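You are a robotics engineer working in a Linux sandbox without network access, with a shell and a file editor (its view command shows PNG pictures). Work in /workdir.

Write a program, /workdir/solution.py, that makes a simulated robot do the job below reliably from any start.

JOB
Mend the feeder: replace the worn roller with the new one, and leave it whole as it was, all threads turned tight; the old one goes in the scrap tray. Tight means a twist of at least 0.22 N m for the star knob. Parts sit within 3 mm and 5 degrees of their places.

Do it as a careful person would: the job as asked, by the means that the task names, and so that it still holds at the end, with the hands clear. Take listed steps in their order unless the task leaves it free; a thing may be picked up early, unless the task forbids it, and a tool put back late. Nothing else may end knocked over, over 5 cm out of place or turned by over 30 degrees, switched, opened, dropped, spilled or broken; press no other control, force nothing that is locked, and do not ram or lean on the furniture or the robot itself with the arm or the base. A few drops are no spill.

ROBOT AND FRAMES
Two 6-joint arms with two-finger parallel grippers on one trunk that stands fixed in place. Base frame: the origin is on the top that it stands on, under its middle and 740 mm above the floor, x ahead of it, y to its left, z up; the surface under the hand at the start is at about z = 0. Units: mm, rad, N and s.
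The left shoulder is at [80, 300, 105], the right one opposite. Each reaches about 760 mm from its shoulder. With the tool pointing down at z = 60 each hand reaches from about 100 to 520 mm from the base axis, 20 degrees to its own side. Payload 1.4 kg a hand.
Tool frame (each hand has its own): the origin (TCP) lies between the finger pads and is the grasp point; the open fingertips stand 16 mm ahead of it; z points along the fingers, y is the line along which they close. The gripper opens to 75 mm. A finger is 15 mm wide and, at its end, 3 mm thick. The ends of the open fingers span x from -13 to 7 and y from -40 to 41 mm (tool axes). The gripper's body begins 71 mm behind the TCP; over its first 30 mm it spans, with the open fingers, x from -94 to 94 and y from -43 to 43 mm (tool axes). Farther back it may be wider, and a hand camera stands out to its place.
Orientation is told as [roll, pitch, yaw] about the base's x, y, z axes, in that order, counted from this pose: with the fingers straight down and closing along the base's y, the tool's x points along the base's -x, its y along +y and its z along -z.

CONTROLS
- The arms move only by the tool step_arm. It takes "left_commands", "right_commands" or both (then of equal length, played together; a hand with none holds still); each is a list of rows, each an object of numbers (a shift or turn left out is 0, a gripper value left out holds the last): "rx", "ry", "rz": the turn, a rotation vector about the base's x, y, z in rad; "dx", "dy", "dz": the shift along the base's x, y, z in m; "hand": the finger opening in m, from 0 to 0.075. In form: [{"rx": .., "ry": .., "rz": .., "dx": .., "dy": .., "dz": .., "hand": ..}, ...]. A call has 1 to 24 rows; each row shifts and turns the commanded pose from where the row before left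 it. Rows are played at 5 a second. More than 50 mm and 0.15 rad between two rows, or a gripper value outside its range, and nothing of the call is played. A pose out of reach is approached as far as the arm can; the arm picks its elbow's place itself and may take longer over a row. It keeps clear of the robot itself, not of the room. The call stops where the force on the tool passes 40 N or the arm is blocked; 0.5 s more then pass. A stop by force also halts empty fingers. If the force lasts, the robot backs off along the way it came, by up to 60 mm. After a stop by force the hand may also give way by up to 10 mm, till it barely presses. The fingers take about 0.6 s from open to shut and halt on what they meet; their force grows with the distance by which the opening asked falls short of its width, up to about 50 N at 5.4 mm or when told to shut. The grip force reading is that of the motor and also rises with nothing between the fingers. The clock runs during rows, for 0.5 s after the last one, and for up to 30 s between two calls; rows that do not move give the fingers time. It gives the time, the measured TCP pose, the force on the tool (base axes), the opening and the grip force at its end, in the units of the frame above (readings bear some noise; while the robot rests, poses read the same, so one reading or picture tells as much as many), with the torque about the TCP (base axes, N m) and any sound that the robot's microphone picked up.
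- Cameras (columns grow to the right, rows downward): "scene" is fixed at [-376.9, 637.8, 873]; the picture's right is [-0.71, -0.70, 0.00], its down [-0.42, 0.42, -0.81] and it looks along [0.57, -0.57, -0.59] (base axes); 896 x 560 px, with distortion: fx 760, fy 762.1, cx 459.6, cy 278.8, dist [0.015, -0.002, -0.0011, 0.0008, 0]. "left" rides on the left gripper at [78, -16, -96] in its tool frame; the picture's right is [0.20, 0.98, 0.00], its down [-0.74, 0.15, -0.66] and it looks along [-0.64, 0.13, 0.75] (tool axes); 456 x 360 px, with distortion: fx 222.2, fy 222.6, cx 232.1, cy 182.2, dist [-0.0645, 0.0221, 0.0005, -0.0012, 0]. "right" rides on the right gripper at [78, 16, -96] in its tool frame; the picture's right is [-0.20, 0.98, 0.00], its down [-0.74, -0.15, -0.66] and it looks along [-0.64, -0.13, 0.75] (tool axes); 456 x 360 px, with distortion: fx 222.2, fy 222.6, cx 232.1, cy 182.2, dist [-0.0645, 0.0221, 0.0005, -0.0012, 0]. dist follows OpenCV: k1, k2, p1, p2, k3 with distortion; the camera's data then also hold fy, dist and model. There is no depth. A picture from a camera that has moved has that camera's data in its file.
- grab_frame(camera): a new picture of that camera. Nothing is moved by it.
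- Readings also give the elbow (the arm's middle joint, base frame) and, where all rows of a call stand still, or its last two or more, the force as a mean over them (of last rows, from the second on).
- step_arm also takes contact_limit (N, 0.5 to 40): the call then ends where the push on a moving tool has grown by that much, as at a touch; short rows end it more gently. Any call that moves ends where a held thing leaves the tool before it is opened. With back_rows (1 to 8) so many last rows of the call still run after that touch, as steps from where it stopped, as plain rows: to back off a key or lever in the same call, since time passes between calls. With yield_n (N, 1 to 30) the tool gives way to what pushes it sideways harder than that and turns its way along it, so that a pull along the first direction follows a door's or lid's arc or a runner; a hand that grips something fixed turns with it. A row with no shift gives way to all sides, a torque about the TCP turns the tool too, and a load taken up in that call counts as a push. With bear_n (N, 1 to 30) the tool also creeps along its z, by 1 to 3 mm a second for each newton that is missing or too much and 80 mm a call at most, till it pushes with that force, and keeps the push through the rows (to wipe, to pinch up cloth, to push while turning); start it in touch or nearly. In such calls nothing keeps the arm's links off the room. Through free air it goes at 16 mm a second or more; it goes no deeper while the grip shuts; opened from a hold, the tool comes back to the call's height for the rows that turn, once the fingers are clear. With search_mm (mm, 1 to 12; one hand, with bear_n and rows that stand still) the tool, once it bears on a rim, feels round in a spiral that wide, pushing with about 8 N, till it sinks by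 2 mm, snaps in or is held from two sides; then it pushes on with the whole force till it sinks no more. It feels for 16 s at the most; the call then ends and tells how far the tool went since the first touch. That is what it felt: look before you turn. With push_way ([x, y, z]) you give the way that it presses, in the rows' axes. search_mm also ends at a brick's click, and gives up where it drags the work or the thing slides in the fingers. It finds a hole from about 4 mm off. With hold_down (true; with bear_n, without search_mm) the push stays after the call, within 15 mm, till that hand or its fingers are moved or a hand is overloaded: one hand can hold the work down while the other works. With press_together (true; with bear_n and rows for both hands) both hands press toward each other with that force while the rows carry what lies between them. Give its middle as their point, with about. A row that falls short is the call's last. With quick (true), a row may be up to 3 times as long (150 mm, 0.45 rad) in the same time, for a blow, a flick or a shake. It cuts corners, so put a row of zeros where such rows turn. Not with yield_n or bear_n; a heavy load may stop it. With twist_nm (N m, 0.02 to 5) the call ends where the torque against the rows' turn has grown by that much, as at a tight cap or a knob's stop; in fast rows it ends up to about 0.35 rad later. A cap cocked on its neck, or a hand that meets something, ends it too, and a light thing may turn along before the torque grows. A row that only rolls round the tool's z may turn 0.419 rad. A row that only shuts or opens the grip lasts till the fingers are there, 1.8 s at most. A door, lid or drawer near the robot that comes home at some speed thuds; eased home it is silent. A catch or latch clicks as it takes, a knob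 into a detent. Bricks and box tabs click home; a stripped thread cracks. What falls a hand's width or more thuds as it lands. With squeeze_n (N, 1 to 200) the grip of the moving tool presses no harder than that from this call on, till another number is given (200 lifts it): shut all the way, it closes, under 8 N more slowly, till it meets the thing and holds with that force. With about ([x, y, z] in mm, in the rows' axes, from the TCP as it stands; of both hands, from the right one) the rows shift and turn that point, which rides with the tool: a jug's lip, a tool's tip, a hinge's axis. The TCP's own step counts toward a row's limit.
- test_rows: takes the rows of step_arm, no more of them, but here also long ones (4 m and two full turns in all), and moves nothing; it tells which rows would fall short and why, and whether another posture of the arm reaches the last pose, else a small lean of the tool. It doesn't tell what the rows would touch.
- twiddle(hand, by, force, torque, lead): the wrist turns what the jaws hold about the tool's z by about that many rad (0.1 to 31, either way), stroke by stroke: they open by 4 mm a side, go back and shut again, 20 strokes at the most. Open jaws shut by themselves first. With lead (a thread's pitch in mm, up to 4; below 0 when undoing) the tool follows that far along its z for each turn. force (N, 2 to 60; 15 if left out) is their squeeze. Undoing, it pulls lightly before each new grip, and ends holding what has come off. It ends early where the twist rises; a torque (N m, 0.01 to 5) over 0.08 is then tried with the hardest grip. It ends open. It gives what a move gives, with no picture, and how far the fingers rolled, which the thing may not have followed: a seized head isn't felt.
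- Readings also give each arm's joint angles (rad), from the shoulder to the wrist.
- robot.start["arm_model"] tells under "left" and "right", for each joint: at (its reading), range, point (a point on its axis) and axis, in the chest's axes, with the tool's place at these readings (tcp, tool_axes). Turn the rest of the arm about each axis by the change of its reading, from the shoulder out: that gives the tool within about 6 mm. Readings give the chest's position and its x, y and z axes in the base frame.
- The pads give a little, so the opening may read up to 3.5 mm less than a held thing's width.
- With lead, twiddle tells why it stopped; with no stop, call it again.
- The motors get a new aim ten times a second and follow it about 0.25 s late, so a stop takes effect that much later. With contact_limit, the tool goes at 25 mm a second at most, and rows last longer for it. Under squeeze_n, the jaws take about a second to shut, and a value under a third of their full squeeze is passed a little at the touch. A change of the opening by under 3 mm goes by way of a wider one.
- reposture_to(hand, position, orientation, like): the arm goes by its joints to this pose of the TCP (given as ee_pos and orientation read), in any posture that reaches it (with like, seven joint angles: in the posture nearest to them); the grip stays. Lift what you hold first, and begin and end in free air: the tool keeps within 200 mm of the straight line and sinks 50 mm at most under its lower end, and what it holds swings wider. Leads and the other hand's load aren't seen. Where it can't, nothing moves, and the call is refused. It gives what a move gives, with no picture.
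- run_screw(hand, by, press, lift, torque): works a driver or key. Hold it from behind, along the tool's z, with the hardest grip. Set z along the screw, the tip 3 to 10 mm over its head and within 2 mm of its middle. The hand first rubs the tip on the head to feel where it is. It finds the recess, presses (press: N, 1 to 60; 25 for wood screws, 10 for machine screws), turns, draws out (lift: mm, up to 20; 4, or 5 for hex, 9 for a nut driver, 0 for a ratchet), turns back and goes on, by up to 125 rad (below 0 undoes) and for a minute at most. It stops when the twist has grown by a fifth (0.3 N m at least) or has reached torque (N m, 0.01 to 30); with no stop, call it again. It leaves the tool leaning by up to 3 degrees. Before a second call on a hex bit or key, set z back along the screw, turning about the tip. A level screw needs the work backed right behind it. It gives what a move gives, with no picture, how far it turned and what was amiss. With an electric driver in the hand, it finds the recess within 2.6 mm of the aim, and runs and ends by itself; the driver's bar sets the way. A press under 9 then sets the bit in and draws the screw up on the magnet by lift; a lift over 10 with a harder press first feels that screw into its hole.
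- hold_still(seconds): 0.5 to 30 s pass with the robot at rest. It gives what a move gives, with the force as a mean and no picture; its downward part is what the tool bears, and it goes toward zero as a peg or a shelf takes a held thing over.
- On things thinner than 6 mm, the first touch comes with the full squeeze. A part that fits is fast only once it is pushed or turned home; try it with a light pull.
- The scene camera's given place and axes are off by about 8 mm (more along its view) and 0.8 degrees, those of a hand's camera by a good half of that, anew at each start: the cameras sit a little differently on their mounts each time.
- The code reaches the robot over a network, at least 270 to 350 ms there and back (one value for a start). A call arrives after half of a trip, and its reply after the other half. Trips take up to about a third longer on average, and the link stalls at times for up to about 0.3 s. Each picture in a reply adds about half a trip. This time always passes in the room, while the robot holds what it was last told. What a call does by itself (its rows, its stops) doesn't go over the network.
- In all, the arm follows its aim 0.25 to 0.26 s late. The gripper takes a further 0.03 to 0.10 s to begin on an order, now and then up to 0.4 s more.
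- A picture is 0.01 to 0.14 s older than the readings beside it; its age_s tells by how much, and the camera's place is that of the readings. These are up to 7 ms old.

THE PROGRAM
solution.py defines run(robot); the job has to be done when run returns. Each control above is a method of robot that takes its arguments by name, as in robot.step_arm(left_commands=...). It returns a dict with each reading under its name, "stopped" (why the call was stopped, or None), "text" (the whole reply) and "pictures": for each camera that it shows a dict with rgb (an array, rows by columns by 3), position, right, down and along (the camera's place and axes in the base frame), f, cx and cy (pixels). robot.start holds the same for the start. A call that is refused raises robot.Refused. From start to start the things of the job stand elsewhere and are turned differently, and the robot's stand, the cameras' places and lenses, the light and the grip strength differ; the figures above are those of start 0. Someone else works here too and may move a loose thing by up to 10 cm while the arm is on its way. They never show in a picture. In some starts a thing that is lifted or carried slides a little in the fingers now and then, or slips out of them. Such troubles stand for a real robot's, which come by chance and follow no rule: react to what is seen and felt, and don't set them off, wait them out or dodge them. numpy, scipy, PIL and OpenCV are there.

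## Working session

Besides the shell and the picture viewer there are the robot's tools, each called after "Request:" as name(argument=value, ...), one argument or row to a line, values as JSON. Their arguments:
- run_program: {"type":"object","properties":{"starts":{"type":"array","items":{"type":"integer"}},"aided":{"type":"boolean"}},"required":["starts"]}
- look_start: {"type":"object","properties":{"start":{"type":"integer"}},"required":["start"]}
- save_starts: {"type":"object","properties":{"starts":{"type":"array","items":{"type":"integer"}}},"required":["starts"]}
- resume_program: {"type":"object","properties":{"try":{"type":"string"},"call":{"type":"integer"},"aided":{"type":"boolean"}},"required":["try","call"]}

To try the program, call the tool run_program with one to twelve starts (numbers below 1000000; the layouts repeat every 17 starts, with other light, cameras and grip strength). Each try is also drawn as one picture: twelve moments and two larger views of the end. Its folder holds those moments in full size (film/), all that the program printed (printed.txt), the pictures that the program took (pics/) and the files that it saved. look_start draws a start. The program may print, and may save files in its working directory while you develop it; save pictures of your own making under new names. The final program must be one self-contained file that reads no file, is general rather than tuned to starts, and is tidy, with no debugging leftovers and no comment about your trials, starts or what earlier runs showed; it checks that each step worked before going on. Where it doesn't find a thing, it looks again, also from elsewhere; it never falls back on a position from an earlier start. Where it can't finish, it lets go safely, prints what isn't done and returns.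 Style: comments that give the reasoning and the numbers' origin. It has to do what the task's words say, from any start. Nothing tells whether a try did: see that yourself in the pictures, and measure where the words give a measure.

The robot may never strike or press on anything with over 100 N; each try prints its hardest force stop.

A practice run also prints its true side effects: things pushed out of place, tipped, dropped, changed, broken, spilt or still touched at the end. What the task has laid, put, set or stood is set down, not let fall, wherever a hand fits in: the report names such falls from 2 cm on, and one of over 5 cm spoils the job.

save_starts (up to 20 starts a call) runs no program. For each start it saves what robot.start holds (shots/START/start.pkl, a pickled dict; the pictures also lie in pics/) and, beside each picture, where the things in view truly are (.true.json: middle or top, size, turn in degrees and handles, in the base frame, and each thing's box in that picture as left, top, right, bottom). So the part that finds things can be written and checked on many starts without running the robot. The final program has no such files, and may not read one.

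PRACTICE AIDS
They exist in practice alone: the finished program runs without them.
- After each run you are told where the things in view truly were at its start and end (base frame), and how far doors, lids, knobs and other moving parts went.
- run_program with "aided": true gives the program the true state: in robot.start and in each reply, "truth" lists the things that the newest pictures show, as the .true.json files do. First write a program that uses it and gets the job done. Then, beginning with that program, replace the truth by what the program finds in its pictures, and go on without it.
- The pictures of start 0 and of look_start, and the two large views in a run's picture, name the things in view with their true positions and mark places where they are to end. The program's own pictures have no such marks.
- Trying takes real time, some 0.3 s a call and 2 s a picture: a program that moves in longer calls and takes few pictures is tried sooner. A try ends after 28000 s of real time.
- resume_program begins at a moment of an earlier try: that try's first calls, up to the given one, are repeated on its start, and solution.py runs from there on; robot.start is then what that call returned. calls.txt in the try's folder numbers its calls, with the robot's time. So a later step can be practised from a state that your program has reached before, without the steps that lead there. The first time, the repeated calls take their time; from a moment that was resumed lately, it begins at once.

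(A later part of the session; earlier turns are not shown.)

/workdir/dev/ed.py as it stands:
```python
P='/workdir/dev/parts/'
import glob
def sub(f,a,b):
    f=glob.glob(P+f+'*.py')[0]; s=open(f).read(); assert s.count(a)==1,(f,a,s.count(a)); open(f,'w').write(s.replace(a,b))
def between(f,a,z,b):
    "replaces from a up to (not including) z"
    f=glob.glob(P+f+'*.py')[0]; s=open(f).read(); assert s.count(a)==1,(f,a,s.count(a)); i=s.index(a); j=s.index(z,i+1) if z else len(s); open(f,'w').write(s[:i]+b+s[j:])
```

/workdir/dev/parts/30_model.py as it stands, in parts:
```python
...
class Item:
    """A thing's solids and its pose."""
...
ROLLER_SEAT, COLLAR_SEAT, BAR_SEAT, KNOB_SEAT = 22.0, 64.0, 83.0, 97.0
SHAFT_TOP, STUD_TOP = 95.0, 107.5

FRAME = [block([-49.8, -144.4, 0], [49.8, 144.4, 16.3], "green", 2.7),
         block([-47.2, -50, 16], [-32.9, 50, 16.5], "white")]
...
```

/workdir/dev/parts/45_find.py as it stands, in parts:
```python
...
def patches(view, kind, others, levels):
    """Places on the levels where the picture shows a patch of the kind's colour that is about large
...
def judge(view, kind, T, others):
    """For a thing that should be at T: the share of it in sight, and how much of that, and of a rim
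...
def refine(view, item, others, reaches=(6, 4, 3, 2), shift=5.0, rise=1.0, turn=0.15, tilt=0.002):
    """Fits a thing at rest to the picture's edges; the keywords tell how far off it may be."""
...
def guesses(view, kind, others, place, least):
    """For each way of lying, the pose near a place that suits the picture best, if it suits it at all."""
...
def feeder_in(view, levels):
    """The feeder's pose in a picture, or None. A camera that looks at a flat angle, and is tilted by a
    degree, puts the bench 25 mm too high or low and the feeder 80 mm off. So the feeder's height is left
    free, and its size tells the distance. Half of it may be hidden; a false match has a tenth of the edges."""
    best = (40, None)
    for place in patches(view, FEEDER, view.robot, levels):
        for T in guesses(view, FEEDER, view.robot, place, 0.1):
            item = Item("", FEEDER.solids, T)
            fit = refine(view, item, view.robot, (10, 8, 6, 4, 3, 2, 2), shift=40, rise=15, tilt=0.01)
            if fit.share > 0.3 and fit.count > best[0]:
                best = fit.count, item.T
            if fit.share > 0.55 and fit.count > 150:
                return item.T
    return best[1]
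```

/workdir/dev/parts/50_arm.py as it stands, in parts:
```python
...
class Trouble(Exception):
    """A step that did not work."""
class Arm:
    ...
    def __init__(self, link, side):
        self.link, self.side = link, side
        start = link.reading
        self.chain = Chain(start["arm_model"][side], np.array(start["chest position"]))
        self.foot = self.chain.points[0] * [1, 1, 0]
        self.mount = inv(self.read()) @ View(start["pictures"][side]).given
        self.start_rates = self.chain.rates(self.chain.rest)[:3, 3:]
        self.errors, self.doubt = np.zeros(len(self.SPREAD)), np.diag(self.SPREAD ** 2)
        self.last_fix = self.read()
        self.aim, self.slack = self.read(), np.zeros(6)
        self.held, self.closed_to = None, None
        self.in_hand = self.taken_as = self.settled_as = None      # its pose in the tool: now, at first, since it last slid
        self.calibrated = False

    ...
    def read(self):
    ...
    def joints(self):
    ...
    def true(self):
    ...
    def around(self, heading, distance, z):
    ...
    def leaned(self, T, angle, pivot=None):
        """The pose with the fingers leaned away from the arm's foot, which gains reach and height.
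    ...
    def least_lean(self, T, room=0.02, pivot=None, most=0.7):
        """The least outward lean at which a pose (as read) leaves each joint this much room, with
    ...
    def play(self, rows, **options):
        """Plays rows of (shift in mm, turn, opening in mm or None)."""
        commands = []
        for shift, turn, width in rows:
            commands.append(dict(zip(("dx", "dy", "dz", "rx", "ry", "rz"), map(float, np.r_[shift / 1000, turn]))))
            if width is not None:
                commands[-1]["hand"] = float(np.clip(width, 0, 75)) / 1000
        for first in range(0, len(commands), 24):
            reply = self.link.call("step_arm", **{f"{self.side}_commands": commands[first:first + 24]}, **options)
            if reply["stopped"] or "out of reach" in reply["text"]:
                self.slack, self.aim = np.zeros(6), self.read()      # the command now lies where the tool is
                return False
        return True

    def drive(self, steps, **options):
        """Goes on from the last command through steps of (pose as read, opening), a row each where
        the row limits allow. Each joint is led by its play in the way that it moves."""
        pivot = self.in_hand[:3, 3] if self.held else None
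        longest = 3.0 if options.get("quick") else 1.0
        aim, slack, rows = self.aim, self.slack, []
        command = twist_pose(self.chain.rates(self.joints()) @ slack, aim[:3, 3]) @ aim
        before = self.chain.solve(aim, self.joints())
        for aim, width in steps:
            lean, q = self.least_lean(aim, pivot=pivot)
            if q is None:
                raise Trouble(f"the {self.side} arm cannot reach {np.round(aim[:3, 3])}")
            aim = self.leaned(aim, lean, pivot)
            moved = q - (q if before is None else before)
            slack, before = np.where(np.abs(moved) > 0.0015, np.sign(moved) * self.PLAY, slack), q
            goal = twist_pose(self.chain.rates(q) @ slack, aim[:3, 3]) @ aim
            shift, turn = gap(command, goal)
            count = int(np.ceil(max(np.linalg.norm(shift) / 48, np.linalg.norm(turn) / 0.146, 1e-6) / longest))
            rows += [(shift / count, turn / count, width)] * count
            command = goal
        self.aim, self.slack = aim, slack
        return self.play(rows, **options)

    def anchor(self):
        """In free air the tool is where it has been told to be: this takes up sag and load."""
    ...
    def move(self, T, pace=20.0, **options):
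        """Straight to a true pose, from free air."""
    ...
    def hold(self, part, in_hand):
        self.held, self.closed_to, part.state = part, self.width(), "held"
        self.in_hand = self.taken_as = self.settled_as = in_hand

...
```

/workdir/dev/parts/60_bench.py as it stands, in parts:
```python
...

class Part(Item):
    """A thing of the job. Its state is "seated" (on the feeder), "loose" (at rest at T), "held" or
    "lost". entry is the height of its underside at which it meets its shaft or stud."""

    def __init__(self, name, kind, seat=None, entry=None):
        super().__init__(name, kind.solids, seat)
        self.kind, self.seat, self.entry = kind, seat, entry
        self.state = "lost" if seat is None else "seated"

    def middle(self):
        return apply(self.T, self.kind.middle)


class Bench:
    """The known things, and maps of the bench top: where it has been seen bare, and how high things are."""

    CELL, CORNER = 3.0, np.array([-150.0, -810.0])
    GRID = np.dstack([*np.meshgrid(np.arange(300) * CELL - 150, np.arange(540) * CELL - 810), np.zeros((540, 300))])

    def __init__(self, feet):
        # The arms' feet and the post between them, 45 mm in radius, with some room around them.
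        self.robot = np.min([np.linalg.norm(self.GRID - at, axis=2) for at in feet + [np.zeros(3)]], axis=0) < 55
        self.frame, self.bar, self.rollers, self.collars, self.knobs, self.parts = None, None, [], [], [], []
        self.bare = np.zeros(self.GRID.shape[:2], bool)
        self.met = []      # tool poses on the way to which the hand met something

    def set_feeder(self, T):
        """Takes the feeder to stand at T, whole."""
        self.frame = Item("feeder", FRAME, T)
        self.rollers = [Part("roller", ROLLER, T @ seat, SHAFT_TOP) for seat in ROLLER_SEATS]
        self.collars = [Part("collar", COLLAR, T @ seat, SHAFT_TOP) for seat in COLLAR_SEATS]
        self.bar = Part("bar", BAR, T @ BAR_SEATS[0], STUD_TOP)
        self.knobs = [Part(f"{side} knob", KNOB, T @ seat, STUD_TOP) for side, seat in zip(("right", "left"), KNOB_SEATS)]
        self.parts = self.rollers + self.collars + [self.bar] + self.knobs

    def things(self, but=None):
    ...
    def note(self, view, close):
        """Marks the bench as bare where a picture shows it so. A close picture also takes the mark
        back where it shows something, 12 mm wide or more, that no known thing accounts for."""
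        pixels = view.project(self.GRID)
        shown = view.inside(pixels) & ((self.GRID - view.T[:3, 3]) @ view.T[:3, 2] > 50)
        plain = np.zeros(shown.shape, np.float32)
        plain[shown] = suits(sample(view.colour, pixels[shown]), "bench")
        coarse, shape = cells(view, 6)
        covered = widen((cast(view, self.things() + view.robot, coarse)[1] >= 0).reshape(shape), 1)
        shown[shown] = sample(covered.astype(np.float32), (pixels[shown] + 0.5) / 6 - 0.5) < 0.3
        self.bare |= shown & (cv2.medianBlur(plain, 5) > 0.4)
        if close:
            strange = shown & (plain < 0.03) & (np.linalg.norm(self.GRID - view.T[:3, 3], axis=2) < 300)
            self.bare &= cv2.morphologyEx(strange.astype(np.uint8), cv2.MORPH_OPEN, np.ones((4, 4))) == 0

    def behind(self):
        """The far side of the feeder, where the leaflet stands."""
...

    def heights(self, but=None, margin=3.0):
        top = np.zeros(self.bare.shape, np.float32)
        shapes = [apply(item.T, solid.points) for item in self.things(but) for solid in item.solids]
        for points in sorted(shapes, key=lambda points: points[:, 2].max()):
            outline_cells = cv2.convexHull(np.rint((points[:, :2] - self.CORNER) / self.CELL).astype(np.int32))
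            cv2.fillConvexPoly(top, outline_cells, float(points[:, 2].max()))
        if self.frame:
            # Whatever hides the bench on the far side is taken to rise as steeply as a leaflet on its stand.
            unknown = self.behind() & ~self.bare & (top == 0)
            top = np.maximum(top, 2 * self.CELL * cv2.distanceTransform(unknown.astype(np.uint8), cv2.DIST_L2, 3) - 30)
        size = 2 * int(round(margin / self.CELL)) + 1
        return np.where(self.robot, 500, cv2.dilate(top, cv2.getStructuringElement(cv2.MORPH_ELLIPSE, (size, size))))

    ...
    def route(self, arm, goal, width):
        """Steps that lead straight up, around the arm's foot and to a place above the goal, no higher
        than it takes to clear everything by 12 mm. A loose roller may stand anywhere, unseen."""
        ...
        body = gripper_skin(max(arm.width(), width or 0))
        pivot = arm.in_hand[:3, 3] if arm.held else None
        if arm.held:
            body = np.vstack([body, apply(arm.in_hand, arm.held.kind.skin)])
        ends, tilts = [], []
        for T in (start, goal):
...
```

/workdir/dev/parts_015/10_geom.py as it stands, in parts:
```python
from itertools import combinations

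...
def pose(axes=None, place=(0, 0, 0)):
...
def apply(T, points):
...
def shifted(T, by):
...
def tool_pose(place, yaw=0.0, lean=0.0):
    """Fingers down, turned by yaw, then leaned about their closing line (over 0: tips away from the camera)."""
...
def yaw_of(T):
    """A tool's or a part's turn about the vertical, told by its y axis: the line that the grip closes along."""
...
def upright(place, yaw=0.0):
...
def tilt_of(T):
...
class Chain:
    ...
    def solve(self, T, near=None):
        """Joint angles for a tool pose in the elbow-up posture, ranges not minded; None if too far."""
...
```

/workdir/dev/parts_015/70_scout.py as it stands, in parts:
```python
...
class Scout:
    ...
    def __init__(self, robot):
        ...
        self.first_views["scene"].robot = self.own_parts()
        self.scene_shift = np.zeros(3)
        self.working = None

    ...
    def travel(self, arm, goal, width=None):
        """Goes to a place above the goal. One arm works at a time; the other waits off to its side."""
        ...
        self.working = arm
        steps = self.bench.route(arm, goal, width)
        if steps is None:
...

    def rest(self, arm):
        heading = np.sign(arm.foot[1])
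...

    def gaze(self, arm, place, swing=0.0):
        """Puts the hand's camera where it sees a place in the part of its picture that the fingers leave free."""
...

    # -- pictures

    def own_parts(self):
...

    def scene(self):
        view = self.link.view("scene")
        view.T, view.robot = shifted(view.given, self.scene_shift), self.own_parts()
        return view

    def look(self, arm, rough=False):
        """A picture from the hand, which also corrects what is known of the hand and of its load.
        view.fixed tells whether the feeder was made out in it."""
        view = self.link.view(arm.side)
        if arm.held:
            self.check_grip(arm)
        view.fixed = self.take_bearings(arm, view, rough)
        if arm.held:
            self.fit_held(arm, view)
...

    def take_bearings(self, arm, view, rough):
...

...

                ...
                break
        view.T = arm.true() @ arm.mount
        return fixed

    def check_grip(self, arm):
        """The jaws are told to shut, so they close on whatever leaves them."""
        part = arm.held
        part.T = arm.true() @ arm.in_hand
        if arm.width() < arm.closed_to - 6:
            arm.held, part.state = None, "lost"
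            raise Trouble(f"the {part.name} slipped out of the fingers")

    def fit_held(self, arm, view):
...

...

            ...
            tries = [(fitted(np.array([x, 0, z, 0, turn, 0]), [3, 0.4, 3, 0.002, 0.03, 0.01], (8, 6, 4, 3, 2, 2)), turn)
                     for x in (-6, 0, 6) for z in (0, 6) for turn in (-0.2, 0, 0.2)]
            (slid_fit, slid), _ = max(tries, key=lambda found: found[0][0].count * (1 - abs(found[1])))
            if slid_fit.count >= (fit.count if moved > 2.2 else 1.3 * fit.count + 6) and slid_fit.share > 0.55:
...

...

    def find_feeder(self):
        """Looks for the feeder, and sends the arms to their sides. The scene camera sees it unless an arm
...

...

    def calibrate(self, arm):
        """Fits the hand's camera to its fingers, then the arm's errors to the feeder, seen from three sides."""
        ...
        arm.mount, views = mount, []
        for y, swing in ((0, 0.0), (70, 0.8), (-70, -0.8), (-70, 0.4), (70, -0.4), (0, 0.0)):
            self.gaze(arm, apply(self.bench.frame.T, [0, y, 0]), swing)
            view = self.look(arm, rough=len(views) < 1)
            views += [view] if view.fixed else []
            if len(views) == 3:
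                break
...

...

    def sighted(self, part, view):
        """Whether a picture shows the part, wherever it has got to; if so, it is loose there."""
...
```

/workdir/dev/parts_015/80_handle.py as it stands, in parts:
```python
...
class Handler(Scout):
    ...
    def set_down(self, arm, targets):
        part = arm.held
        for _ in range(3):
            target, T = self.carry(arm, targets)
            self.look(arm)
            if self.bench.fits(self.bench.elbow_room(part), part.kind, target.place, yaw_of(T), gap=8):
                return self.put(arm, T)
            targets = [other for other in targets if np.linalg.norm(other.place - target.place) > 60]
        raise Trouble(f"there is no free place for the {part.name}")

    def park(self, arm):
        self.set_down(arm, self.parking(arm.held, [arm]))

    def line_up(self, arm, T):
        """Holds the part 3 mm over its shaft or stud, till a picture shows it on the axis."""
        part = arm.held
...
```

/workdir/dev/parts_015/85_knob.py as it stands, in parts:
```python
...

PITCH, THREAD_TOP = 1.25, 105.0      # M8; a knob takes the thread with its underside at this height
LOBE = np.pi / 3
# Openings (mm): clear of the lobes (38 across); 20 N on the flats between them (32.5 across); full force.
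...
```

```bash
cd /workdir; cat > /tmp/e1.py <<'EOF'
exec(open('/workdir/dev/ed.py').read())
sub('45','best = (40, None)','best = (100, None)')
# ---- arm: the true command
sub('50','''        self.aim, self.slack = self.read(), np.zeros(6)
        self.held''','''        # Where the tool should read, each joint's lead on that, and where the rows so far have put the command.
        self.aim, self.slack, self.command = self.read(), np.zeros(6), self.read()
        self.spare, self.fell_short = 0.012, False      # the way (rad) that the command leaves to each joint
        self.held''')
sub('50','''        for shift, turn, width in rows:
            commands.append(''','''        for shift, turn, width in rows:
            self.command = pose(rot(turn) @ self.command[:3, :3], self.command[:3, 3] + shift)
            commands.append(''')
between('50','''            if reply["stopped"] or "out of reach"''','''                return False
        return True

    def drive''','''            self.fell_short = "out of reach" in reply["text"]
            self.spare += 0.015 * self.fell_short
            if reply["stopped"] or self.fell_short:
                self.aim, self.slack, self.command = self.read(), np.zeros(6), self.read()
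''')
between('50','        before = self.chain.solve(aim, self.joints())','            if q is None:','''        # Sag and friction keep the true command up to 10 mm off that; it is the one that must stay in reach.
        lead, lead_turn = gap(command, self.command)

        def commanded(T):
            return pose(rot(lead_turn) @ T[:3, :3], T[:3, 3] + lead)

        before = self.chain.solve(commanded(aim), self.joints())
        for aim, width in steps:
            lean, q = self.least_lean(commanded(aim), self.spare, pivot)
''')
sub('50','''        self.held, self.closed_to, part.state = part, self.width(), "held"
''','''        self.held, self.closed_to, part.state, part.put_down = part, self.width(), "held", False
''')
# ---- bench
between('60','class Part(Item):','class Bench:','''class Part(Item):
    """A thing of the job. Its state is "seated" (on its shaft or studs), "loose" (at rest at T), "held" or
    "lost". stops are the heights of its underside at which it can stay on its shaft or studs; at the
    last one it meets them."""

    def __init__(self, name, kind, seat=None, stops=(0.0,)):
        super().__init__(name, kind.solids, seat)
        self.kind, self.seat, self.stops, self.entry = kind, seat, stops, stops[-1]
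        self.state = "lost" if seat is None else "seated"
        self.put_down = False      # whether a hand has set it down since it was last held

    def middle(self):
        return apply(self.T, self.kind.middle)

    def standing(self):
        return tilt_of(self.T) < 0.3

    def home(self):
        return self.state == "seated" and abs(self.T[2, 3] - self.seat[2, 3]) < 2.5

    def perches(self):
        """The poses in which it may have dropped back onto its shaft or studs."""
        turns = np.array([0, 1, -1]) * KNOB.period / 3 if self.kind is KNOB else [0.0]
        return [upright(np.r_[self.seat[:2, 3], z], yaw_of(self.seat) + turn)
                for z in (self.stops if self.seat is not None else ()) for turn in turns]


''')
sub('60','''        self.bare = np.zeros(self.GRID.shape[:2], bool)
''','''        self.bare, self.once_bare = np.zeros((2,) + self.GRID.shape[:2], bool)
''')
between('60','        self.rollers = [Part(','        self.parts = self.rollers','''        self.rollers = [Part("roller", ROLLER, T @ seat, ROLLER_STOPS) for seat in ROLLER_SEATS]
        self.collars = [Part("collar", COLLAR, T @ seat, (COLLAR_SEAT, SHAFT_TOP)) for seat in COLLAR_SEATS]
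        self.bar = Part("bar", BAR, T @ BAR_SEATS[0], (BAR_SEAT, SHAFT_TOP, STUD_TOP))
        self.knobs = [Part(f"{side} knob", KNOB, T @ seat, (THREAD_TOP, STUD_TOP))
                      for side, seat in zip(("right", "left"), KNOB_SEATS)]
''')
sub('30','''SHAFT_TOP, STUD_TOP = 95.0, 107.5
''','''PLATE_TOP, SHAFT_TOP, STUD_TOP = 16.3, 95.0, 107.5
PITCH, THREAD_TOP = 1.25, 105.0      # M8; a knob takes the thread with its underside at this height
ROLLER_STOPS = (ROLLER_SEAT, SHAFT_TOP)
''')
sub('30','[49.8, 144.4, 16.3]','[49.8, 144.4, PLATE_TOP]')
sub('85','''PITCH, THREAD_TOP = 1.25, 105.0      # M8; a knob takes the thread with its underside at this height
''','')
sub('60','''        self.bare |= shown & (cv2.medianBlur(plain, 5) > 0.4)
''','''        self.bare |= shown & (cv2.medianBlur(plain, 5) > 0.4)
        self.once_bare |= self.bare
''')
between('60','    def heights(self','        size = 2 * int(','''    def tops(self, but=None):
        """For each cell, the height of the known things."""
        top = np.zeros(self.bare.shape, np.float32)
        shapes = [apply(item.T, solid.points) for item in self.things(but) for solid in item.solids]
        for points in sorted(shapes, key=lambda points: points[:, 2].max()):
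            outline_cells = cv2.convexHull(np.rint((points[:, :2] - self.CORNER) / self.CELL).astype(np.int32))
            cv2.fillConvexPoly(top, outline_cells, float(points[:, 2].max()))
        return top

    def bears(self, tops, kind, T):
        """Whether a thing could rest at T: on what is under it, and with its core sunk into nothing."""
        points, middle = apply(T, kind.skin), apply(T, kind.middle)
        under = self.at(tops, middle + 0.6 * (points - middle))
        return abs(under.max() - points[:, 2].min()) < 3.5

    def heights(self, but=None, margin=3.0):
        """For each cell, the height to stay above."""
        top = self.tops(but)
        if self.frame:
            # Whatever hides the bench on the far side is taken to rise as steeply as a leaflet on its stand.
            unknown = self.behind() & ~self.once_bare & (top == 0)
            top = np.maximum(top, 2 * self.CELL * cv2.distanceTransform(unknown.astype(np.uint8), cv2.DIST_L2, 3) - 30)
''')
# ---- scout
between('70','        steps = self.bench.route(arm, goal, width)','    def rest(','''        for _ in range(3):
            steps = self.bench.route(arm, goal, width)
            if steps is None:
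                raise Trouble(f"the {arm.side} hand has no clear way to {np.round(goal[:3, 3])}")
            arm.anchor()
            if arm.drive(steps):
                return
            self.check_grip(arm)
            if not arm.fell_short:
                break
        raise Trouble(f"the {arm.side} hand was stopped on its way")

''')
between('70','    def gaze(','    # -- pictures','''    def gaze(self, arm, place, swing=0.0, height=175):
        """Puts the hand's camera where it sees a place in the part of its picture that the fingers leave free."""
        heading, distance = arm.heading(place), arm.distance(place)
        radius = np.clip(distance - 30 * np.cos(swing), 170, 350 + max(175 - height, 0))
        lean = np.clip(np.arctan2(distance - radius - 30, height + 65), 0, 0.6)
        self.travel(arm, arm.leaned(tool_pose(arm.around(heading, radius, height), heading + swing), lean),
                    None if arm.held else 75)

''')
sub('70','''        if arm.held:
            self.check_grip(arm)
        view.fixed''','''        self.check_grip(arm)
        view.fixed''')
sub('70','''        part = arm.held
        part.T = arm.true() @ arm.in_hand
''','''        part = arm.held
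        if part is None:
            return
        part.T = arm.true() @ arm.in_hand
''')
sub('70','''for x in (-6, 0, 6) for z in (0, 6) for turn in (-0.2, 0, 0.2)]
''','''for x, z in ((0, 0), (-6, 0), (6, 0), (0, 6), (-6, 6), (6, 6), (0, 12)) for turn in (-0.2, 0, 0.2)]
''')
between('70','    def find_feeder(self):','    def calibrate(','''    def spot_feeder(self, view, levels=(0.0,)):
        T = feeder_in(view, levels)
        if T is not None:
            self.bench.set_feeder(upright(T[:3, 3] * [1, 1, 0], yaw_of(T)))
        return T

    def find_feeder(self):
        """Sends the arms to their sides and looks for the feeder: with the scene camera, else with the hands."""
        for arm in self.arms:
            arm.move(shifted(arm.true(), max(175 - arm.true()[2, 3], 0) * UP))      # the hands start lower than the knobs
            self.rest(arm)
        for view in (self.scene(), self.first_views["scene"]):
            T = self.spot_feeder(view, (0, -30, 30))
            if T is not None:
                self.feeder_in_scene = T[:3, 3]
                return
        for arm in self.arms:
            for heading in np.radians([0, -35, -70]) * np.sign(arm.foot[1]):
                self.gaze(arm, arm.around(heading, 320, 0))
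                if self.spot_feeder(self.look(arm)) is not None:
                    return
        raise Trouble("the feeder was not found")

''')
sub('70','        self.scene_shift = np.zeros(3)\n','        self.feeder_in_scene = None      # its place as the scene camera has it\n')
between('70','    def scene(self):','    def look(','''    def scene(self):
        view = self.link.view("scene")
        view.robot = self.own_parts()
        return self.trued(view)

    def trued(self, view):
        """Shifts the scene camera by the error with which it sees the feeder."""
        if self.feeder_in_scene is not None:
            view.T = shifted(view.given, self.bench.frame.T[:3, 3] - self.feeder_in_scene)
        return view

''')
sub('70','''        view.fixed = self.take_bearings(arm, view, rough)
''','''        view.fixed = self.bench.frame is not None and self.take_bearings(arm, view, rough)
        view.T = arm.true() @ arm.mount
''')
sub('70','''        view.T = arm.true() @ arm.mount
        return fixed''','''        return fixed''')
sub('70','''            views += [view] if view.fixed else []
''','''            if not view.fixed and not views and not any(other.calibrated for other in self.arms):
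                self.spot_feeder(view)      # it is not where it seemed to be from afar
            views += [view] if view.fixed else []
''')
sub('70','(70, -0.4), (0, 0.0)):','(70, -0.4), (0, 0.0), (0, 0.6), (0, -0.6)):')
between('70','    def sighted(',None,'''    def weigh(self, part, T, views, shift):
        """Fits a guess to the pictures. Gives how well they bear it out, and the fitted pose. A wrong
        height shows in the second picture, since the guess may no longer shift there."""
        item, scores = Item(part.name, part.solids, T), []
        for view in views:
            others = self.bench.things(part) + view.robot
            fit = refine(view, item, others, (10, 6, 4, 3, 2) if shift > 2 else (4, 3, 2), shift, 0.7)
            sight, match = judge(view, part.kind, item.T, others)
            scores.append(match * (1 + fit.share) / 2 if sight > 0.15 else 0.25)
            shift = min(shift, 1.0) if sight > 0.15 else shift
        return np.mean(scores), item.T

    def locate(self, part, views):
        """Whether the pictures show the part, wherever it has got to; if so, notes it there. A part that
        has been seen before may have fallen: onto its shaft, the plate or the bar, or into the tray."""
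        bench, kind, fresh = self.bench, part.kind, part.T is None
        levels = [0.0] if fresh or kind is TRAY else [0.0, TRAY_FLOOR, PLATE_TOP, KNOB_SEAT]
        tops, found = bench.tops(part), [] if fresh else [(*self.weigh(part, T, views, 0.7), T) for T in part.perches()]
        for view in views:
            others = bench.things(part) + view.robot
            for place in patches(view, kind, others, levels):
                if place[2] == 0 or abs(bench.at(tops, place) - place[2]) < 3.5:
                    found += [(*self.weigh(part, T, views, 5.0), None) for T in guesses(view, kind, others, place, 0.25)
                              if fresh or bench.bears(tops, kind, T)]
        # Of two that suit about as well, the one that stands and is nearer to the last place is believed.
        score, T, perch = max(found, default=(0, None, None), key=lambda guess: guess[0] - 0.03 * (tilt_of(guess[1]) > 0.3)
                              - (0 if fresh else np.linalg.norm((guess[1] - part.T)[:2, 3]) / 3000))
        if score < 0.36:
            return False
        if perch is not None and np.isclose(perch[2, 3], part.seat[2, 3]):
            T = perch
        if kind is BAR and T[:3, 0] @ part.T[:3, 0] < 0:
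            T = T @ upright((0, 0, 0), np.pi)
        part.T, part.state = T, "loose" if perch is None or kind is KNOB else "seated"
        return True

    def inspect(self, part):
        """Only close pictures from two sides tell for sure how a fallen part lies, and on what."""
        arm = min(self.arms, key=lambda arm: abs(arm.distance(part.middle()) - 300) + 100 * (arm is not self.working))
        if not arm.calibrated:
            self.calibrate(arm)
        place, views = part.middle(), []
        for swing in (0.8, -0.8):
            self.gaze(arm, place, swing, min(place[2] + 100, 175))
            views.append(self.look(arm))
        return self.locate(part, views)

    def lookouts(self, last):
        """Pictures of ever more of the bench: around the last place first, and now and then the scene's."""
        if self.working and last is not None:
            self.gaze(self.working, last)
            yield self.look(self.working)
        last = self.bench.frame.T[:3, 3] if last is None else last
        stations = [(arm, arm.around(heading, distance, 0)) for arm in self.arms
                    for heading in np.radians([-75, -50, -25, 0, 25, 50, 75]) for distance in (210, 400)]
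        stations.sort(key=lambda station: np.linalg.norm(station[1] - last) + 150 * (station[0] is not self.working))
        for count, (arm, place) in enumerate(stations):
            if count % 4 == 0:
                yield self.scene()
            if not arm.calibrated:
                self.calibrate(arm)
            self.gaze(arm, place)
            yield self.look(arm)

    def search(self, part, views=()):
        """Finds a part that is lost or has not been seen yet, in the pictures at hand or in new ones."""
        last = part.T
        for view in chain(views, self.lookouts(None if last is None else part.middle())):
            if self.locate(part, [view]) and (last is None and part.standing() or self.inspect(part)):
                return
            part.T, part.state = last, "lost"
        raise Trouble(f"the {part.name} was not found")

    def track(self, part, view):
        """Corrects a loose part's place by a close picture; if it is not about where it was, it is lost."""
        others = self.bench.things(part) + view.robot
        trial = Item(part.name, part.solids, part.T)
        refine(view, trial, others, (10, 7, 5, 3, 2, 2))
        sight, match = judge(view, part.kind, trial.T, others)
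        if sight > 0.12 and match > 0.45:
            part.T = trial.T
        elif part.put_down is None or not self.locate(part, [view]) or not part.standing():
            part.state = "lost"
        return part.T is trial.T
''')
sub('10','from itertools import combinations','from itertools import chain, combinations')
EOF
python3 /tmp/e1.py && echo ok
```

```text
ok
```

```bash
cd /workdir; ls dev dev/parts; wc -l dev/parts/*; cat dev/parts/10_geom.py dev/parts/20_cam.py
```

```text
dev:
Ts.pkl
Ts2.pkl
__pycache__
ed.py
fits.pkl
lib.py
many.sh
many2.sh
mock.py
mont.py
parts
parts_013
parts_014
parts_015
replay.py
spy.py
t_b.py
t_ba.py
t_ba2.py
t_col.py
t_crop.py
t_err.py
t_err2.py
t_find.py
t_fing.py
t_fit.py
t_held.py
t_lay.py
t_m2.py
t_model.py
t_mount.py
t_play.py
t_play2.py
t_reach.py
t_reach2.py
t_rect.py
t_refit.py
t_show.py
t_tray.py
t_tri.py
t_truth.py
t_v1.py
t_z.py
wrap.py
xlib.py
xlib2.py
xlib3.py

dev/parts:
10_geom.py
20_cam.py
30_model.py
40_fit.py
45_find.py
50_arm.py
60_bench.py
70_scout.py
80_handle.py
85_knob.py
90_job.py
   132 dev/parts/10_geom.py
   101 dev/parts/20_cam.py
   169 dev/parts/30_model.py
   228 dev/parts/40_fit.py
   135 dev/parts/45_find.py
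   263 dev/parts/50_arm.py
   181 dev/parts/60_bench.py
   274 dev/parts/70_scout.py
   266 dev/parts/80_handle.py
   191 dev/parts/85_knob.py
   148 dev/parts/90_job.py
  2088 total
from itertools import chain, combinations

import numpy as np
import cv2
from scipy.spatial import ConvexHull
from scipy.spatial.transform import Rotation

# ---------------------------------------------------------------- poses (4x4, mm and rad)

UP = np.array([0.0, 0.0, 1.0])
TOOL_DOWN = np.diag([-1.0, 1.0, -1.0])      # the tool's axes at orientation [0, 0, 0]


def rot(vector):
    return cv2.Rodrigues(np.asarray(vector, float))[0]


def rotvec(matrix):
    return Rotation.from_matrix(matrix).as_rotvec()


def pose(axes=None, place=(0, 0, 0)):
    T = np.eye(4)
    if axes is not None:
        T[:3, :3] = axes
    T[:3, 3] = place
    return T


def inv(T):
    return pose(T[:3, :3].T, -T[:3, :3].T @ T[:3, 3])


def apply(T, points):
    return np.asarray(points, float) @ T[:3, :3].T + T[:3, 3]


def shifted(T, by):
    return pose(T[:3, :3], T[:3, 3] + by)


def unit(v):
    v = np.asarray(v, float)
    return v / np.maximum(np.linalg.norm(v, axis=-1, keepdims=True), 1e-12)


def wrap(angle, period=2 * np.pi):
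    return (angle + period / 2) % period - period / 2


def tool_pose(place, yaw=0.0, lean=0.0):
    """Fingers down, turned by yaw, then leaned about their closing line (over 0: tips away from the camera)."""
    return pose(rot(yaw * UP) @ rot([0, -lean, 0]) @ TOOL_DOWN, place)


def yaw_of(T):
    """A tool's or a part's turn about the vertical, told by its y axis: the line that the grip closes along."""
    return np.arctan2(-T[0, 1], T[1, 1])


def upright(place, yaw=0.0):
    return pose(rot(yaw * UP), place)


def tilt_of(T):
    return np.arccos(np.clip(T[2, 2], -1, 1))


def gap(A, B):
    """Shift and turn, both in base axes, that lead from pose A to pose B."""
    return B[:3, 3] - A[:3, 3], rotvec(B[:3, :3] @ A[:3, :3].T)


# ---------------------------------------------------------------- kinematics

class Chain:
    """One arm's joints as robot.start["arm_model"] tells them, moved into the base frame."""

    def __init__(self, model, chest):
        used = [i for i, axis in enumerate(model["axis"]) if np.linalg.norm(axis) > 0.5]
        self.used = used
        self.rest = np.array(model["at"])[used]
        self.range = np.array(model["range"])[used]
        self.points = np.array(model["point"])[used] + chest
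        self.axes = unit(np.array(model["axis"])[used])
        u, _, vt = np.linalg.svd(np.array(model["tool_axes"]).T)
        self.tool = pose(u @ vt, np.array(model["tcp"]) + chest)

    def forward(self, q):
        """The tool's pose, and each joint's point and axis."""
        R, t = np.eye(3), np.zeros(3)
        points, axes = np.empty((6, 3)), np.empty((6, 3))
        for i in range(6):
            points[i], axes[i] = R @ self.points[i] + t, R @ self.axes[i]
            step = rot(self.axes[i] * (q[i] - self.rest[i]))
            t = t + R @ (self.points[i] - step @ self.points[i])
            R = R @ step
        return pose(R, t) @ self.tool, points, axes

    @staticmethod
    def jacobian(T, points, axes):
        return np.vstack([np.cross(axes, T[:3, 3] - points).T, axes.T])

    def first_guess(self, T):
        q = self.rest.copy()
        offset = T[:3, 3] - self.points[0]
        heading = np.arctan2(offset[1], offset[0])
        rest = self.tool[:3, 3] - self.points[0]
        q[0] += (heading - np.arctan2(rest[1], rest[0])) * self.axes[0, 2]
        q[5] += wrap(yaw_of(T) - heading) * np.sign(self.axes[5, 2])
        return q

    def solve(self, T, near=None):
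        """Joint angles for a tool pose in the elbow-up posture, ranges not minded; None if too far."""
        q = self.first_guess(T) if near is None else near
        weight = np.array([1, 1, 1, 200, 200, 200.0])
        for _ in range(25):
            now, points, axes = self.forward(q)
            miss = np.concatenate(gap(now, T)) * weight
            if np.linalg.norm(miss) < 0.05:
                return q
            J = self.jacobian(now, points, axes) * weight[:, None]
            step = np.linalg.solve(J.T @ J + 4 * np.eye(6), J.T @ miss)
            q = q + step / max(1.0, np.abs(step).max() / 0.4)
        return None

    def room(self, q):
        """The least way (rad) that any joint has left; below 0 if out of reach."""
        return -1.0 if q is None else float(min((q - self.range[:, 0]).min(), (self.range[:, 1] - q).min()))

    def rates(self, q):
        return self.jacobian(*self.forward(q))

# ---------------------------------------------------------------- pictures

class View:
    """One picture with its lens and its place T (columns: right, down, along)."""

    def __init__(self, picture):
        self.rgb = np.ascontiguousarray(picture["rgb"])
        self.height, self.width = self.rgb.shape[:2]
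        self.K = np.array([[picture["f"], 0, picture["cx"]],
                           [0, picture.get("fy", picture["f"]), picture["cy"]], [0, 0, 1.0]])
        self.dist = np.array(picture.get("dist", np.zeros(5)), float)
        u, _, vt = np.linalg.svd(np.array([picture["right"], picture["down"], picture["along"]], float).T)
        self.given = pose(u @ vt, picture["position"])
        self.T = self.given

    def pixels(self, local):
        """Pixels of points that are given in the camera's own axes."""
        depth = np.maximum(local[..., 2], 1e-3)
        x, y = np.clip(local[..., 0] / depth, -3, 3), np.clip(local[..., 1] / depth, -3, 3)
        k1, k2, p1, p2, k3 = self.dist
        r2 = x * x + y * y
        radial = 1 + r2 * (k1 + r2 * (k2 + r2 * k3))
        u = x * radial + 2 * p1 * x * y + p2 * (r2 + 2 * x * x)
        v = y * radial + p1 * (r2 + 2 * y * y) + 2 * p2 * x * y
        return np.stack([u * self.K[0, 0] + self.K[0, 2], v * self.K[1, 1] + self.K[1, 2]], -1)

    def project(self, points):
        return self.pixels(apply(inv(self.T), points))

    def rays(self, pixels):
        """Directions through pixels, in the camera's own axes, with a depth of 1."""
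        flat = cv2.undistortPoints(np.asarray(pixels, float).reshape(-1, 1, 2), self.K, self.dist)[:, 0]
        return np.column_stack([flat, np.ones(len(flat))])

    def on_level(self, pixels, z):
        """Where the rays through pixels meet the level plane at height z."""
        rays = self.rays(pixels) @ self.T[:3, :3].T
        reach = (z - self.T[2, 3]) / np.minimum(rays[:, 2], -1e-3)
        return self.T[:3, 3] + rays * reach[:, None]

    def inside(self, pixels, border=1.0):
        u, v = pixels[..., 0], pixels[..., 1]
        return (u >= border) & (v >= border) & (u <= self.width - 1 - border) & (v <= self.height - 1 - border)


def sample(image, pixels):
    """An image's values at any array of pixels, interpolated."""
    flat = pixels.reshape(1, -1, 2).astype(np.float32)
    parts = [cv2.remap(image, flat[:, i:i + 30000], None, cv2.INTER_LINEAR, borderMode=cv2.BORDER_REPLICATE)[0]
             for i in range(0, flat.shape[1], 30000)]
    if not parts:
        return np.zeros(pixels.shape[:-1] + image.shape[2:], image.dtype)
    return np.concatenate(parts).reshape(pixels.shape[:-1] + image.shape[2:])


# Each material in log colour, counted from the bench top in the same picture, which cancels the
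# light and the camera's cast: least and most brightness, log(R/G), log(B/G), and their spread.
MATERIALS = {
    "bench": (-1.1, 0.5, 0.00, 0.00, 0.030, 0.040),
    "shade": (-2.2, -0.5, 0.02, -0.04, 0.050, 0.070),
    "green": (-1.3, 0.3, -0.26, 0.11, 0.055, 0.050),
    "blue": (-1.7, 0.3, -0.55, 0.52, 0.130, 0.130),
    "red": (-1.6, 0.4, 0.68, 0.14, 0.240, 0.075),
    "black": (-2.6, -0.65, -0.14, 0.21, 0.070, 0.080),
    "alu": (-0.6, 0.9, -0.13, 0.19, 0.060, 0.070),
    "steel": (-1.0, 0.4, -0.15, 0.17, 0.060, 0.070),
    "white": (-0.4, 0.9, -0.16, 0.21, 0.040, 0.050),
    "worn": (-1.5, 0.1, 0.08, -0.34, 0.070, 0.130),
    "brass": (-1.5, 0.4, 0.13, -0.50, 0.090, 0.200),
}


def log_colour(rgb):
    logs = np.log(cv2.GaussianBlur(rgb.astype(np.float32), (0, 0), 0.7) + 8)   # 8 tames the grain in the dark
    return np.dstack([logs.mean(2), logs[..., 0] - logs[..., 1], logs[..., 2] - logs[..., 1]])


def bench_colour(view, raw):
    """The commonest orange among the pixels that look at the bench within the arms' reach."""
    grid = np.mgrid[2:view.width:4, 2:view.height:4].reshape(2, -1).T
    spot = view.on_level(grid, 0)
    colour = raw[grid[:, 1], grid[:, 0]]
    colour = colour[(np.abs(spot[:, 0] - 270) < 250) & (np.abs(spot[:, 1]) < 600) & (colour[:, 0] > 3.8)
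                    & (colour[:, 2] < -0.03) & (colour[:, 1] < 0.45)]
    warmth = colour[:, 1] - colour[:, 2]
    if len(colour) < 300 or np.percentile(warmth, 85) < 0.15:
        return None
    middle = np.median(colour[warmth > np.percentile(warmth, 85) - 0.08], 0)
    for width in (0.08, 0.05, 0.04):
        near = np.linalg.norm(colour[:, 1:] - middle[1:], axis=1) < width
        if near.any():
            middle = np.median(colour[near], 0)
    return middle


def likeness(colour, material):
    """From 0 to 1: how well colours suit a material."""
    low, high, a, b, spread_a, spread_b = MATERIALS[material]
    off = np.maximum(np.maximum(low - colour[..., 0], colour[..., 0] - high), 0) / 0.15
    return np.exp(-0.5 * (off ** 2 + ((colour[..., 1] - a) / spread_a) ** 2 + ((colour[..., 2] - b) / spread_b) ** 2))
```

```bash
cd /workdir; cat dev/parts/30_model.py
```

```text
# ---------------------------------------------------------------- shapes

class Solid:
    """A convex body of one material; the parts are unions of these."""

    def __init__(self, points, material):
        hull = ConvexHull(points)
        self.points = np.asarray(points, float)[hull.vertices]
        self.planes = hull.equations[np.unique(np.round(hull.equations, 3), axis=0, return_index=True)[1]]
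        self.middle = (self.points.min(0) + self.points.max(0)) / 2
        self.radius = np.linalg.norm(self.points - self.middle, axis=1).max()
        self.material = material

    def hit(self, origin, rays):
        """How far each unit ray goes till it enters the body; inf if it misses."""
        result = np.full(len(rays), np.inf)
        to = self.middle - origin
        near = np.flatnonzero(to @ to - (rays @ to) ** 2 < self.radius ** 2)
        if len(near):
            rate = rays[near] @ self.planes[:, :3].T
            rate[np.abs(rate) < 1e-9] = 1e-9
            t = -(self.planes[:, :3] @ origin + self.planes[:, 3]) / rate
            enter = np.where(rate < 0, t, -np.inf).max(1)
            leave = np.where(rate > 0, t, np.inf).min(1)
            result[near] = np.where((enter <= leave) & (enter > 0), enter, np.inf)
        return result


def turned(profile, material, at=(0, 0), sides=32, phase=0.0):
    """A body of revolution about an upright axis, from its (radius, height) pairs."""
    angles = phase + np.arange(sides) * 2 * np.pi / sides
    return Solid([[at[0] + r * np.cos(a), at[1] + r * np.sin(a), z] for r, z in profile for a in angles], material)


def rod(radius, low, high, material, at=(0, 0), bevel=0.0, sides=32):
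    profile = [(radius, low + bevel), (radius, high - bevel)]
    if bevel:
        profile += [(radius - bevel, low), (radius - bevel, high)]
    return turned(profile, material, at, sides)


def block(low, high, material, bevel=0.0):
    low, high = np.array(low, float), np.array(high, float)
    points = []
    for corner in np.ndindex(2, 2, 2):
        inward = bevel * (1 - 2 * np.array(corner))
        for axis in range(3):
            points.append(np.where(corner, high, low) + inward * (np.arange(3) != axis))
    return Solid(points, material)


def corners(solids):
    return np.vstack([solid.points for solid in solids])


def skin(solids, step=9.0):
    """Points all over the solids: their corners and, on those with few corners, lines between them."""
    lines = [np.linspace(a, b, int(np.linalg.norm(b - a) / step) + 2) for solid in solids if len(solid.points) <= 8
             for a, b in combinations(solid.points, 2)]
    return np.unique(np.round(np.vstack(lines + [corners(solids)]) * 2) / 2, axis=0)


class Item:
    """A thing's solids and its pose."""

    def __init__(self, name, solids, T):
        self.name, self.solids, self.T = name, solids, T


class Kind:
    """A sort of part. It is gripped along its y, grip_height over its underside, and looks the same
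    after a turn by period. rests are the tilts (rad, about its x) at which it can lie on a level."""

    def __init__(self, solids, period, rests=(0.0,), grip_height=None):
        self.solids, self.period, self.grip_height = solids, period, grip_height
        self.material, self.skin = solids[0].material, skin(solids)
        self.size = np.ptp(self.skin, axis=0)
        self.middle = np.array([0, 0, self.size[2] / 2])
        self.rests = []
        for tilt in rests:
            T = pose(rot([tilt, 0, 0]))
            self.rests.append(shifted(T, -np.r_[apply(T, self.middle)[:2], apply(T, self.skin)[:, 2].min()]))

    def lying(self, rest, step):
        """Its poses in one of its rests around the origin, turned in steps of about this size."""
        period = self.period if abs(rest[2, 2]) > 0.99 else 2 * np.pi
        for yaw in np.linspace(-period / 2, period / 2, max(int(period / step), 1), endpoint=False):
            yield upright((0, 0, 0), yaw if period > step else 0.0) @ rest


# The feeder's own frame: origin on the bench under the middle shaft, y along the bar, the label
# toward -x. All sizes (mm) are measured on the parts from close pictures.
SHAFTS, STUDS = (-60.0, 0.0, 60.0), (-115.0, 115.0)
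ROLLER_SEAT, COLLAR_SEAT, BAR_SEAT, KNOB_SEAT = 22.0, 64.0, 83.0, 97.0
PLATE_TOP, SHAFT_TOP, STUD_TOP = 16.3, 95.0, 107.5
PITCH, THREAD_TOP = 1.25, 105.0      # M8; a knob takes the thread with its underside at this height
ROLLER_STOPS = (ROLLER_SEAT, SHAFT_TOP)

FRAME = [block([-49.8, -144.4, 0], [49.8, 144.4, PLATE_TOP], "green", 2.7),
         block([-47.2, -50, 16], [-32.9, 50, 16.5], "white")]
FRAME += [turned([(6.2, 16), (6.2, 20.7)], "black", (x, y), 6) for x in (-35.9, 35.9) for y in (-134, 134)]
FRAME += [rod(9.8, 16, BAR_SEAT, "steel", (0, y)) for y in STUDS]
FRAME += [rod(4, BAR_SEAT, STUD_TOP, "steel", (0, y), 0.7, 16) for y in STUDS]
FRAME += [rod(5, 16, SHAFT_TOP, "steel", (0, y), 1.3, 16) for y in SHAFTS]

# The loose parts have their origin in the middle of their underside. A grip height leaves the finger
# tips, 6 mm below it, clear of what the part stands on. A knob on its side leans on its hub, at 64 degrees.
HUB = [rod(13, 0.0, 0.3, "white"), rod(13, 41.9, 42.2, "white"), rod(6, -0.1, 0.3, "black"), rod(6, 42, 42.3, "black")]
HOLES = [rod(5.5 if x in SHAFTS else 4.8, -0.05, 14.05, "black", (x, 0), sides=20) for x in SHAFTS + STUDS]
LOBES = [rod(6.5, 13, 26, "black", (12.5 * np.cos(a), 12.5 * np.sin(a)), 1.5, 16) for a in np.arange(6) * np.pi / 3]
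ROUND = 1e-3
ROLLER = Kind([rod(23.9, 0.1, 42.1, "blue", bevel=1.75)] + HUB, ROUND, (0, np.pi / 2), 27)
WORN = Kind([turned([(r, 21.1 + end * z) for r, z in ((21.8, 0), (23.9, 14), (23.9, 19.2), (22.2, 21))], "worn")
             for end in (1, -1)] + HUB, ROUND, (0, np.pi / 2), 27)
COLLAR = Kind([rod(12, 0, 18, "brass")], ROUND, (0, np.pi / 2), 10)
BAR = Kind([block([-135, -16, 0], [135, 16, 14], "alu")] + HOLES, np.pi, (0,), 9)
KNOB = Kind([rod(10, 0, 13, "black"), rod(15, 13, 26, "black", bevel=1.5, sides=18)] + LOBES,
            np.pi / 3, (0, np.pi, np.radians(64)), 14)
TRAY_FLOOR = 4.0
TRAY = Kind([block([-65, -65, 0], [65, 65, TRAY_FLOOR], "red")]
            + [block([-65, a, 0], [65, a + 4, 35], "red") for a in (-65, 61)]
            + [block([a, -65, 0], [a + 4, 65, 35], "red") for a in (-65, 61)], np.pi / 2)

# Where each part sits in the feeder's frame, and the whole feeder as one body to search for.
ROLLER_SEATS = [upright([0, y, ROLLER_SEAT]) for y in SHAFTS]
COLLAR_SEATS = [upright([0, y, COLLAR_SEAT]) for y in SHAFTS]
BAR_SEATS = [upright([0, 0, BAR_SEAT], np.pi / 2)]
KNOB_SEATS = [upright([0, y, KNOB_SEAT], np.pi / 2) for y in STUDS]
FEEDER = Kind(FRAME + [Solid(apply(seat, solid.points), solid.material) for kind, seats in (
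    (ROLLER, ROLLER_SEATS), (COLLAR, COLLAR_SEATS), (BAR, BAR_SEATS), (KNOB, KNOB_SEATS))
    for seat in seats for solid in kind.solids[:2]], np.pi)

# The left hand's fingers as its camera sees them, measured at several openings: from the root along
# the outer edge to the tip and back along the inner edge, y counted from the pad's face. The right
# hand is its mirror image.
FINGER_LINES = {
    -1: np.array([[7.2, -24.6, -56.9], [6.9, -6.4, -12.7], [6.3, -1.9, 15.0], [5.0, 0.7, 15.5],
                  [-8.7, 0.8, 12.3], [-59.1, -2.3, -41.6]]),
    1: np.array([[7.5, 22.4, -52.7], [7.1, 6.2, -12.4], [6.7, 1.7, 14.4], [4.3, 0.1, 16.5],
                 [-6.8, -0.4, 15.2], [-59.2, 3.0, -41.5]]),
}
# One finger and the gripper's body, a little too large, for what they hide.
FINGER = {side: [Solid(np.array([[8, -1, 17], [8, 4, 17], [-10, -1, 17], [-10, 4, 17], [8, -1, -13], [8, 8, -13],
                                 [-37, 0, -13]]) * [1, side, 1], "black"),
                 Solid(np.array([[8, -1, -13], [8, 8, -13], [-37, 0, -13], [8, 27, -57], [8, 27, -75], [8, 0, -75],
                                 [-78, 1, -57], [-78, 27, -57]]) * [1, side, 1], "black")] for side in (-1, 1)}
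PALM = [block([-90, -66, -95], [14, 66, -65], "black")]


# An arm's foot plate, and the corners of a ball as thick as its joints.
FOOT_PLATE = [block([-30, -102, 0], [46, 102, 4], "black")]
BALL = 45 * unit(np.vstack([np.eye(3), -np.eye(3), np.array(list(np.ndindex(2, 2, 2))) - 0.5]))
RIDING = ("robot", "held")      # the names of the items that move with a hand's camera


def gripper_items(T, width):
    return [Item("robot", PALM, T)] + [Item("robot", FINGER[s], T @ pose(None, [0, s * width / 2, 0])) for s in (-1, 1)]


GRIP_POINT = np.array([0.0, 0.0, 10.0])      # in the tool frame, 6 mm short of the finger tips
FINGER_SKIN = {side: skin(FINGER[side]) for side in (-1, 1)}
# The body as the robot's data give it, and the fingers' rail, which hangs 22 mm lower on the far side.
BODY_SKIN = np.hstack([np.mgrid[-94:94:19j, -43:43:9j, -101:-71:2j].reshape(3, -1),
                       np.mgrid[-96:-68:5j, -46:46:13j, -49:-49:1j].reshape(3, -1)]).T


def gripper_skin(width):
    return np.vstack([BODY_SKIN] + [FINGER_SKIN[s] + [0, s * width / 2, 0] for s in (-1, 1)])
```

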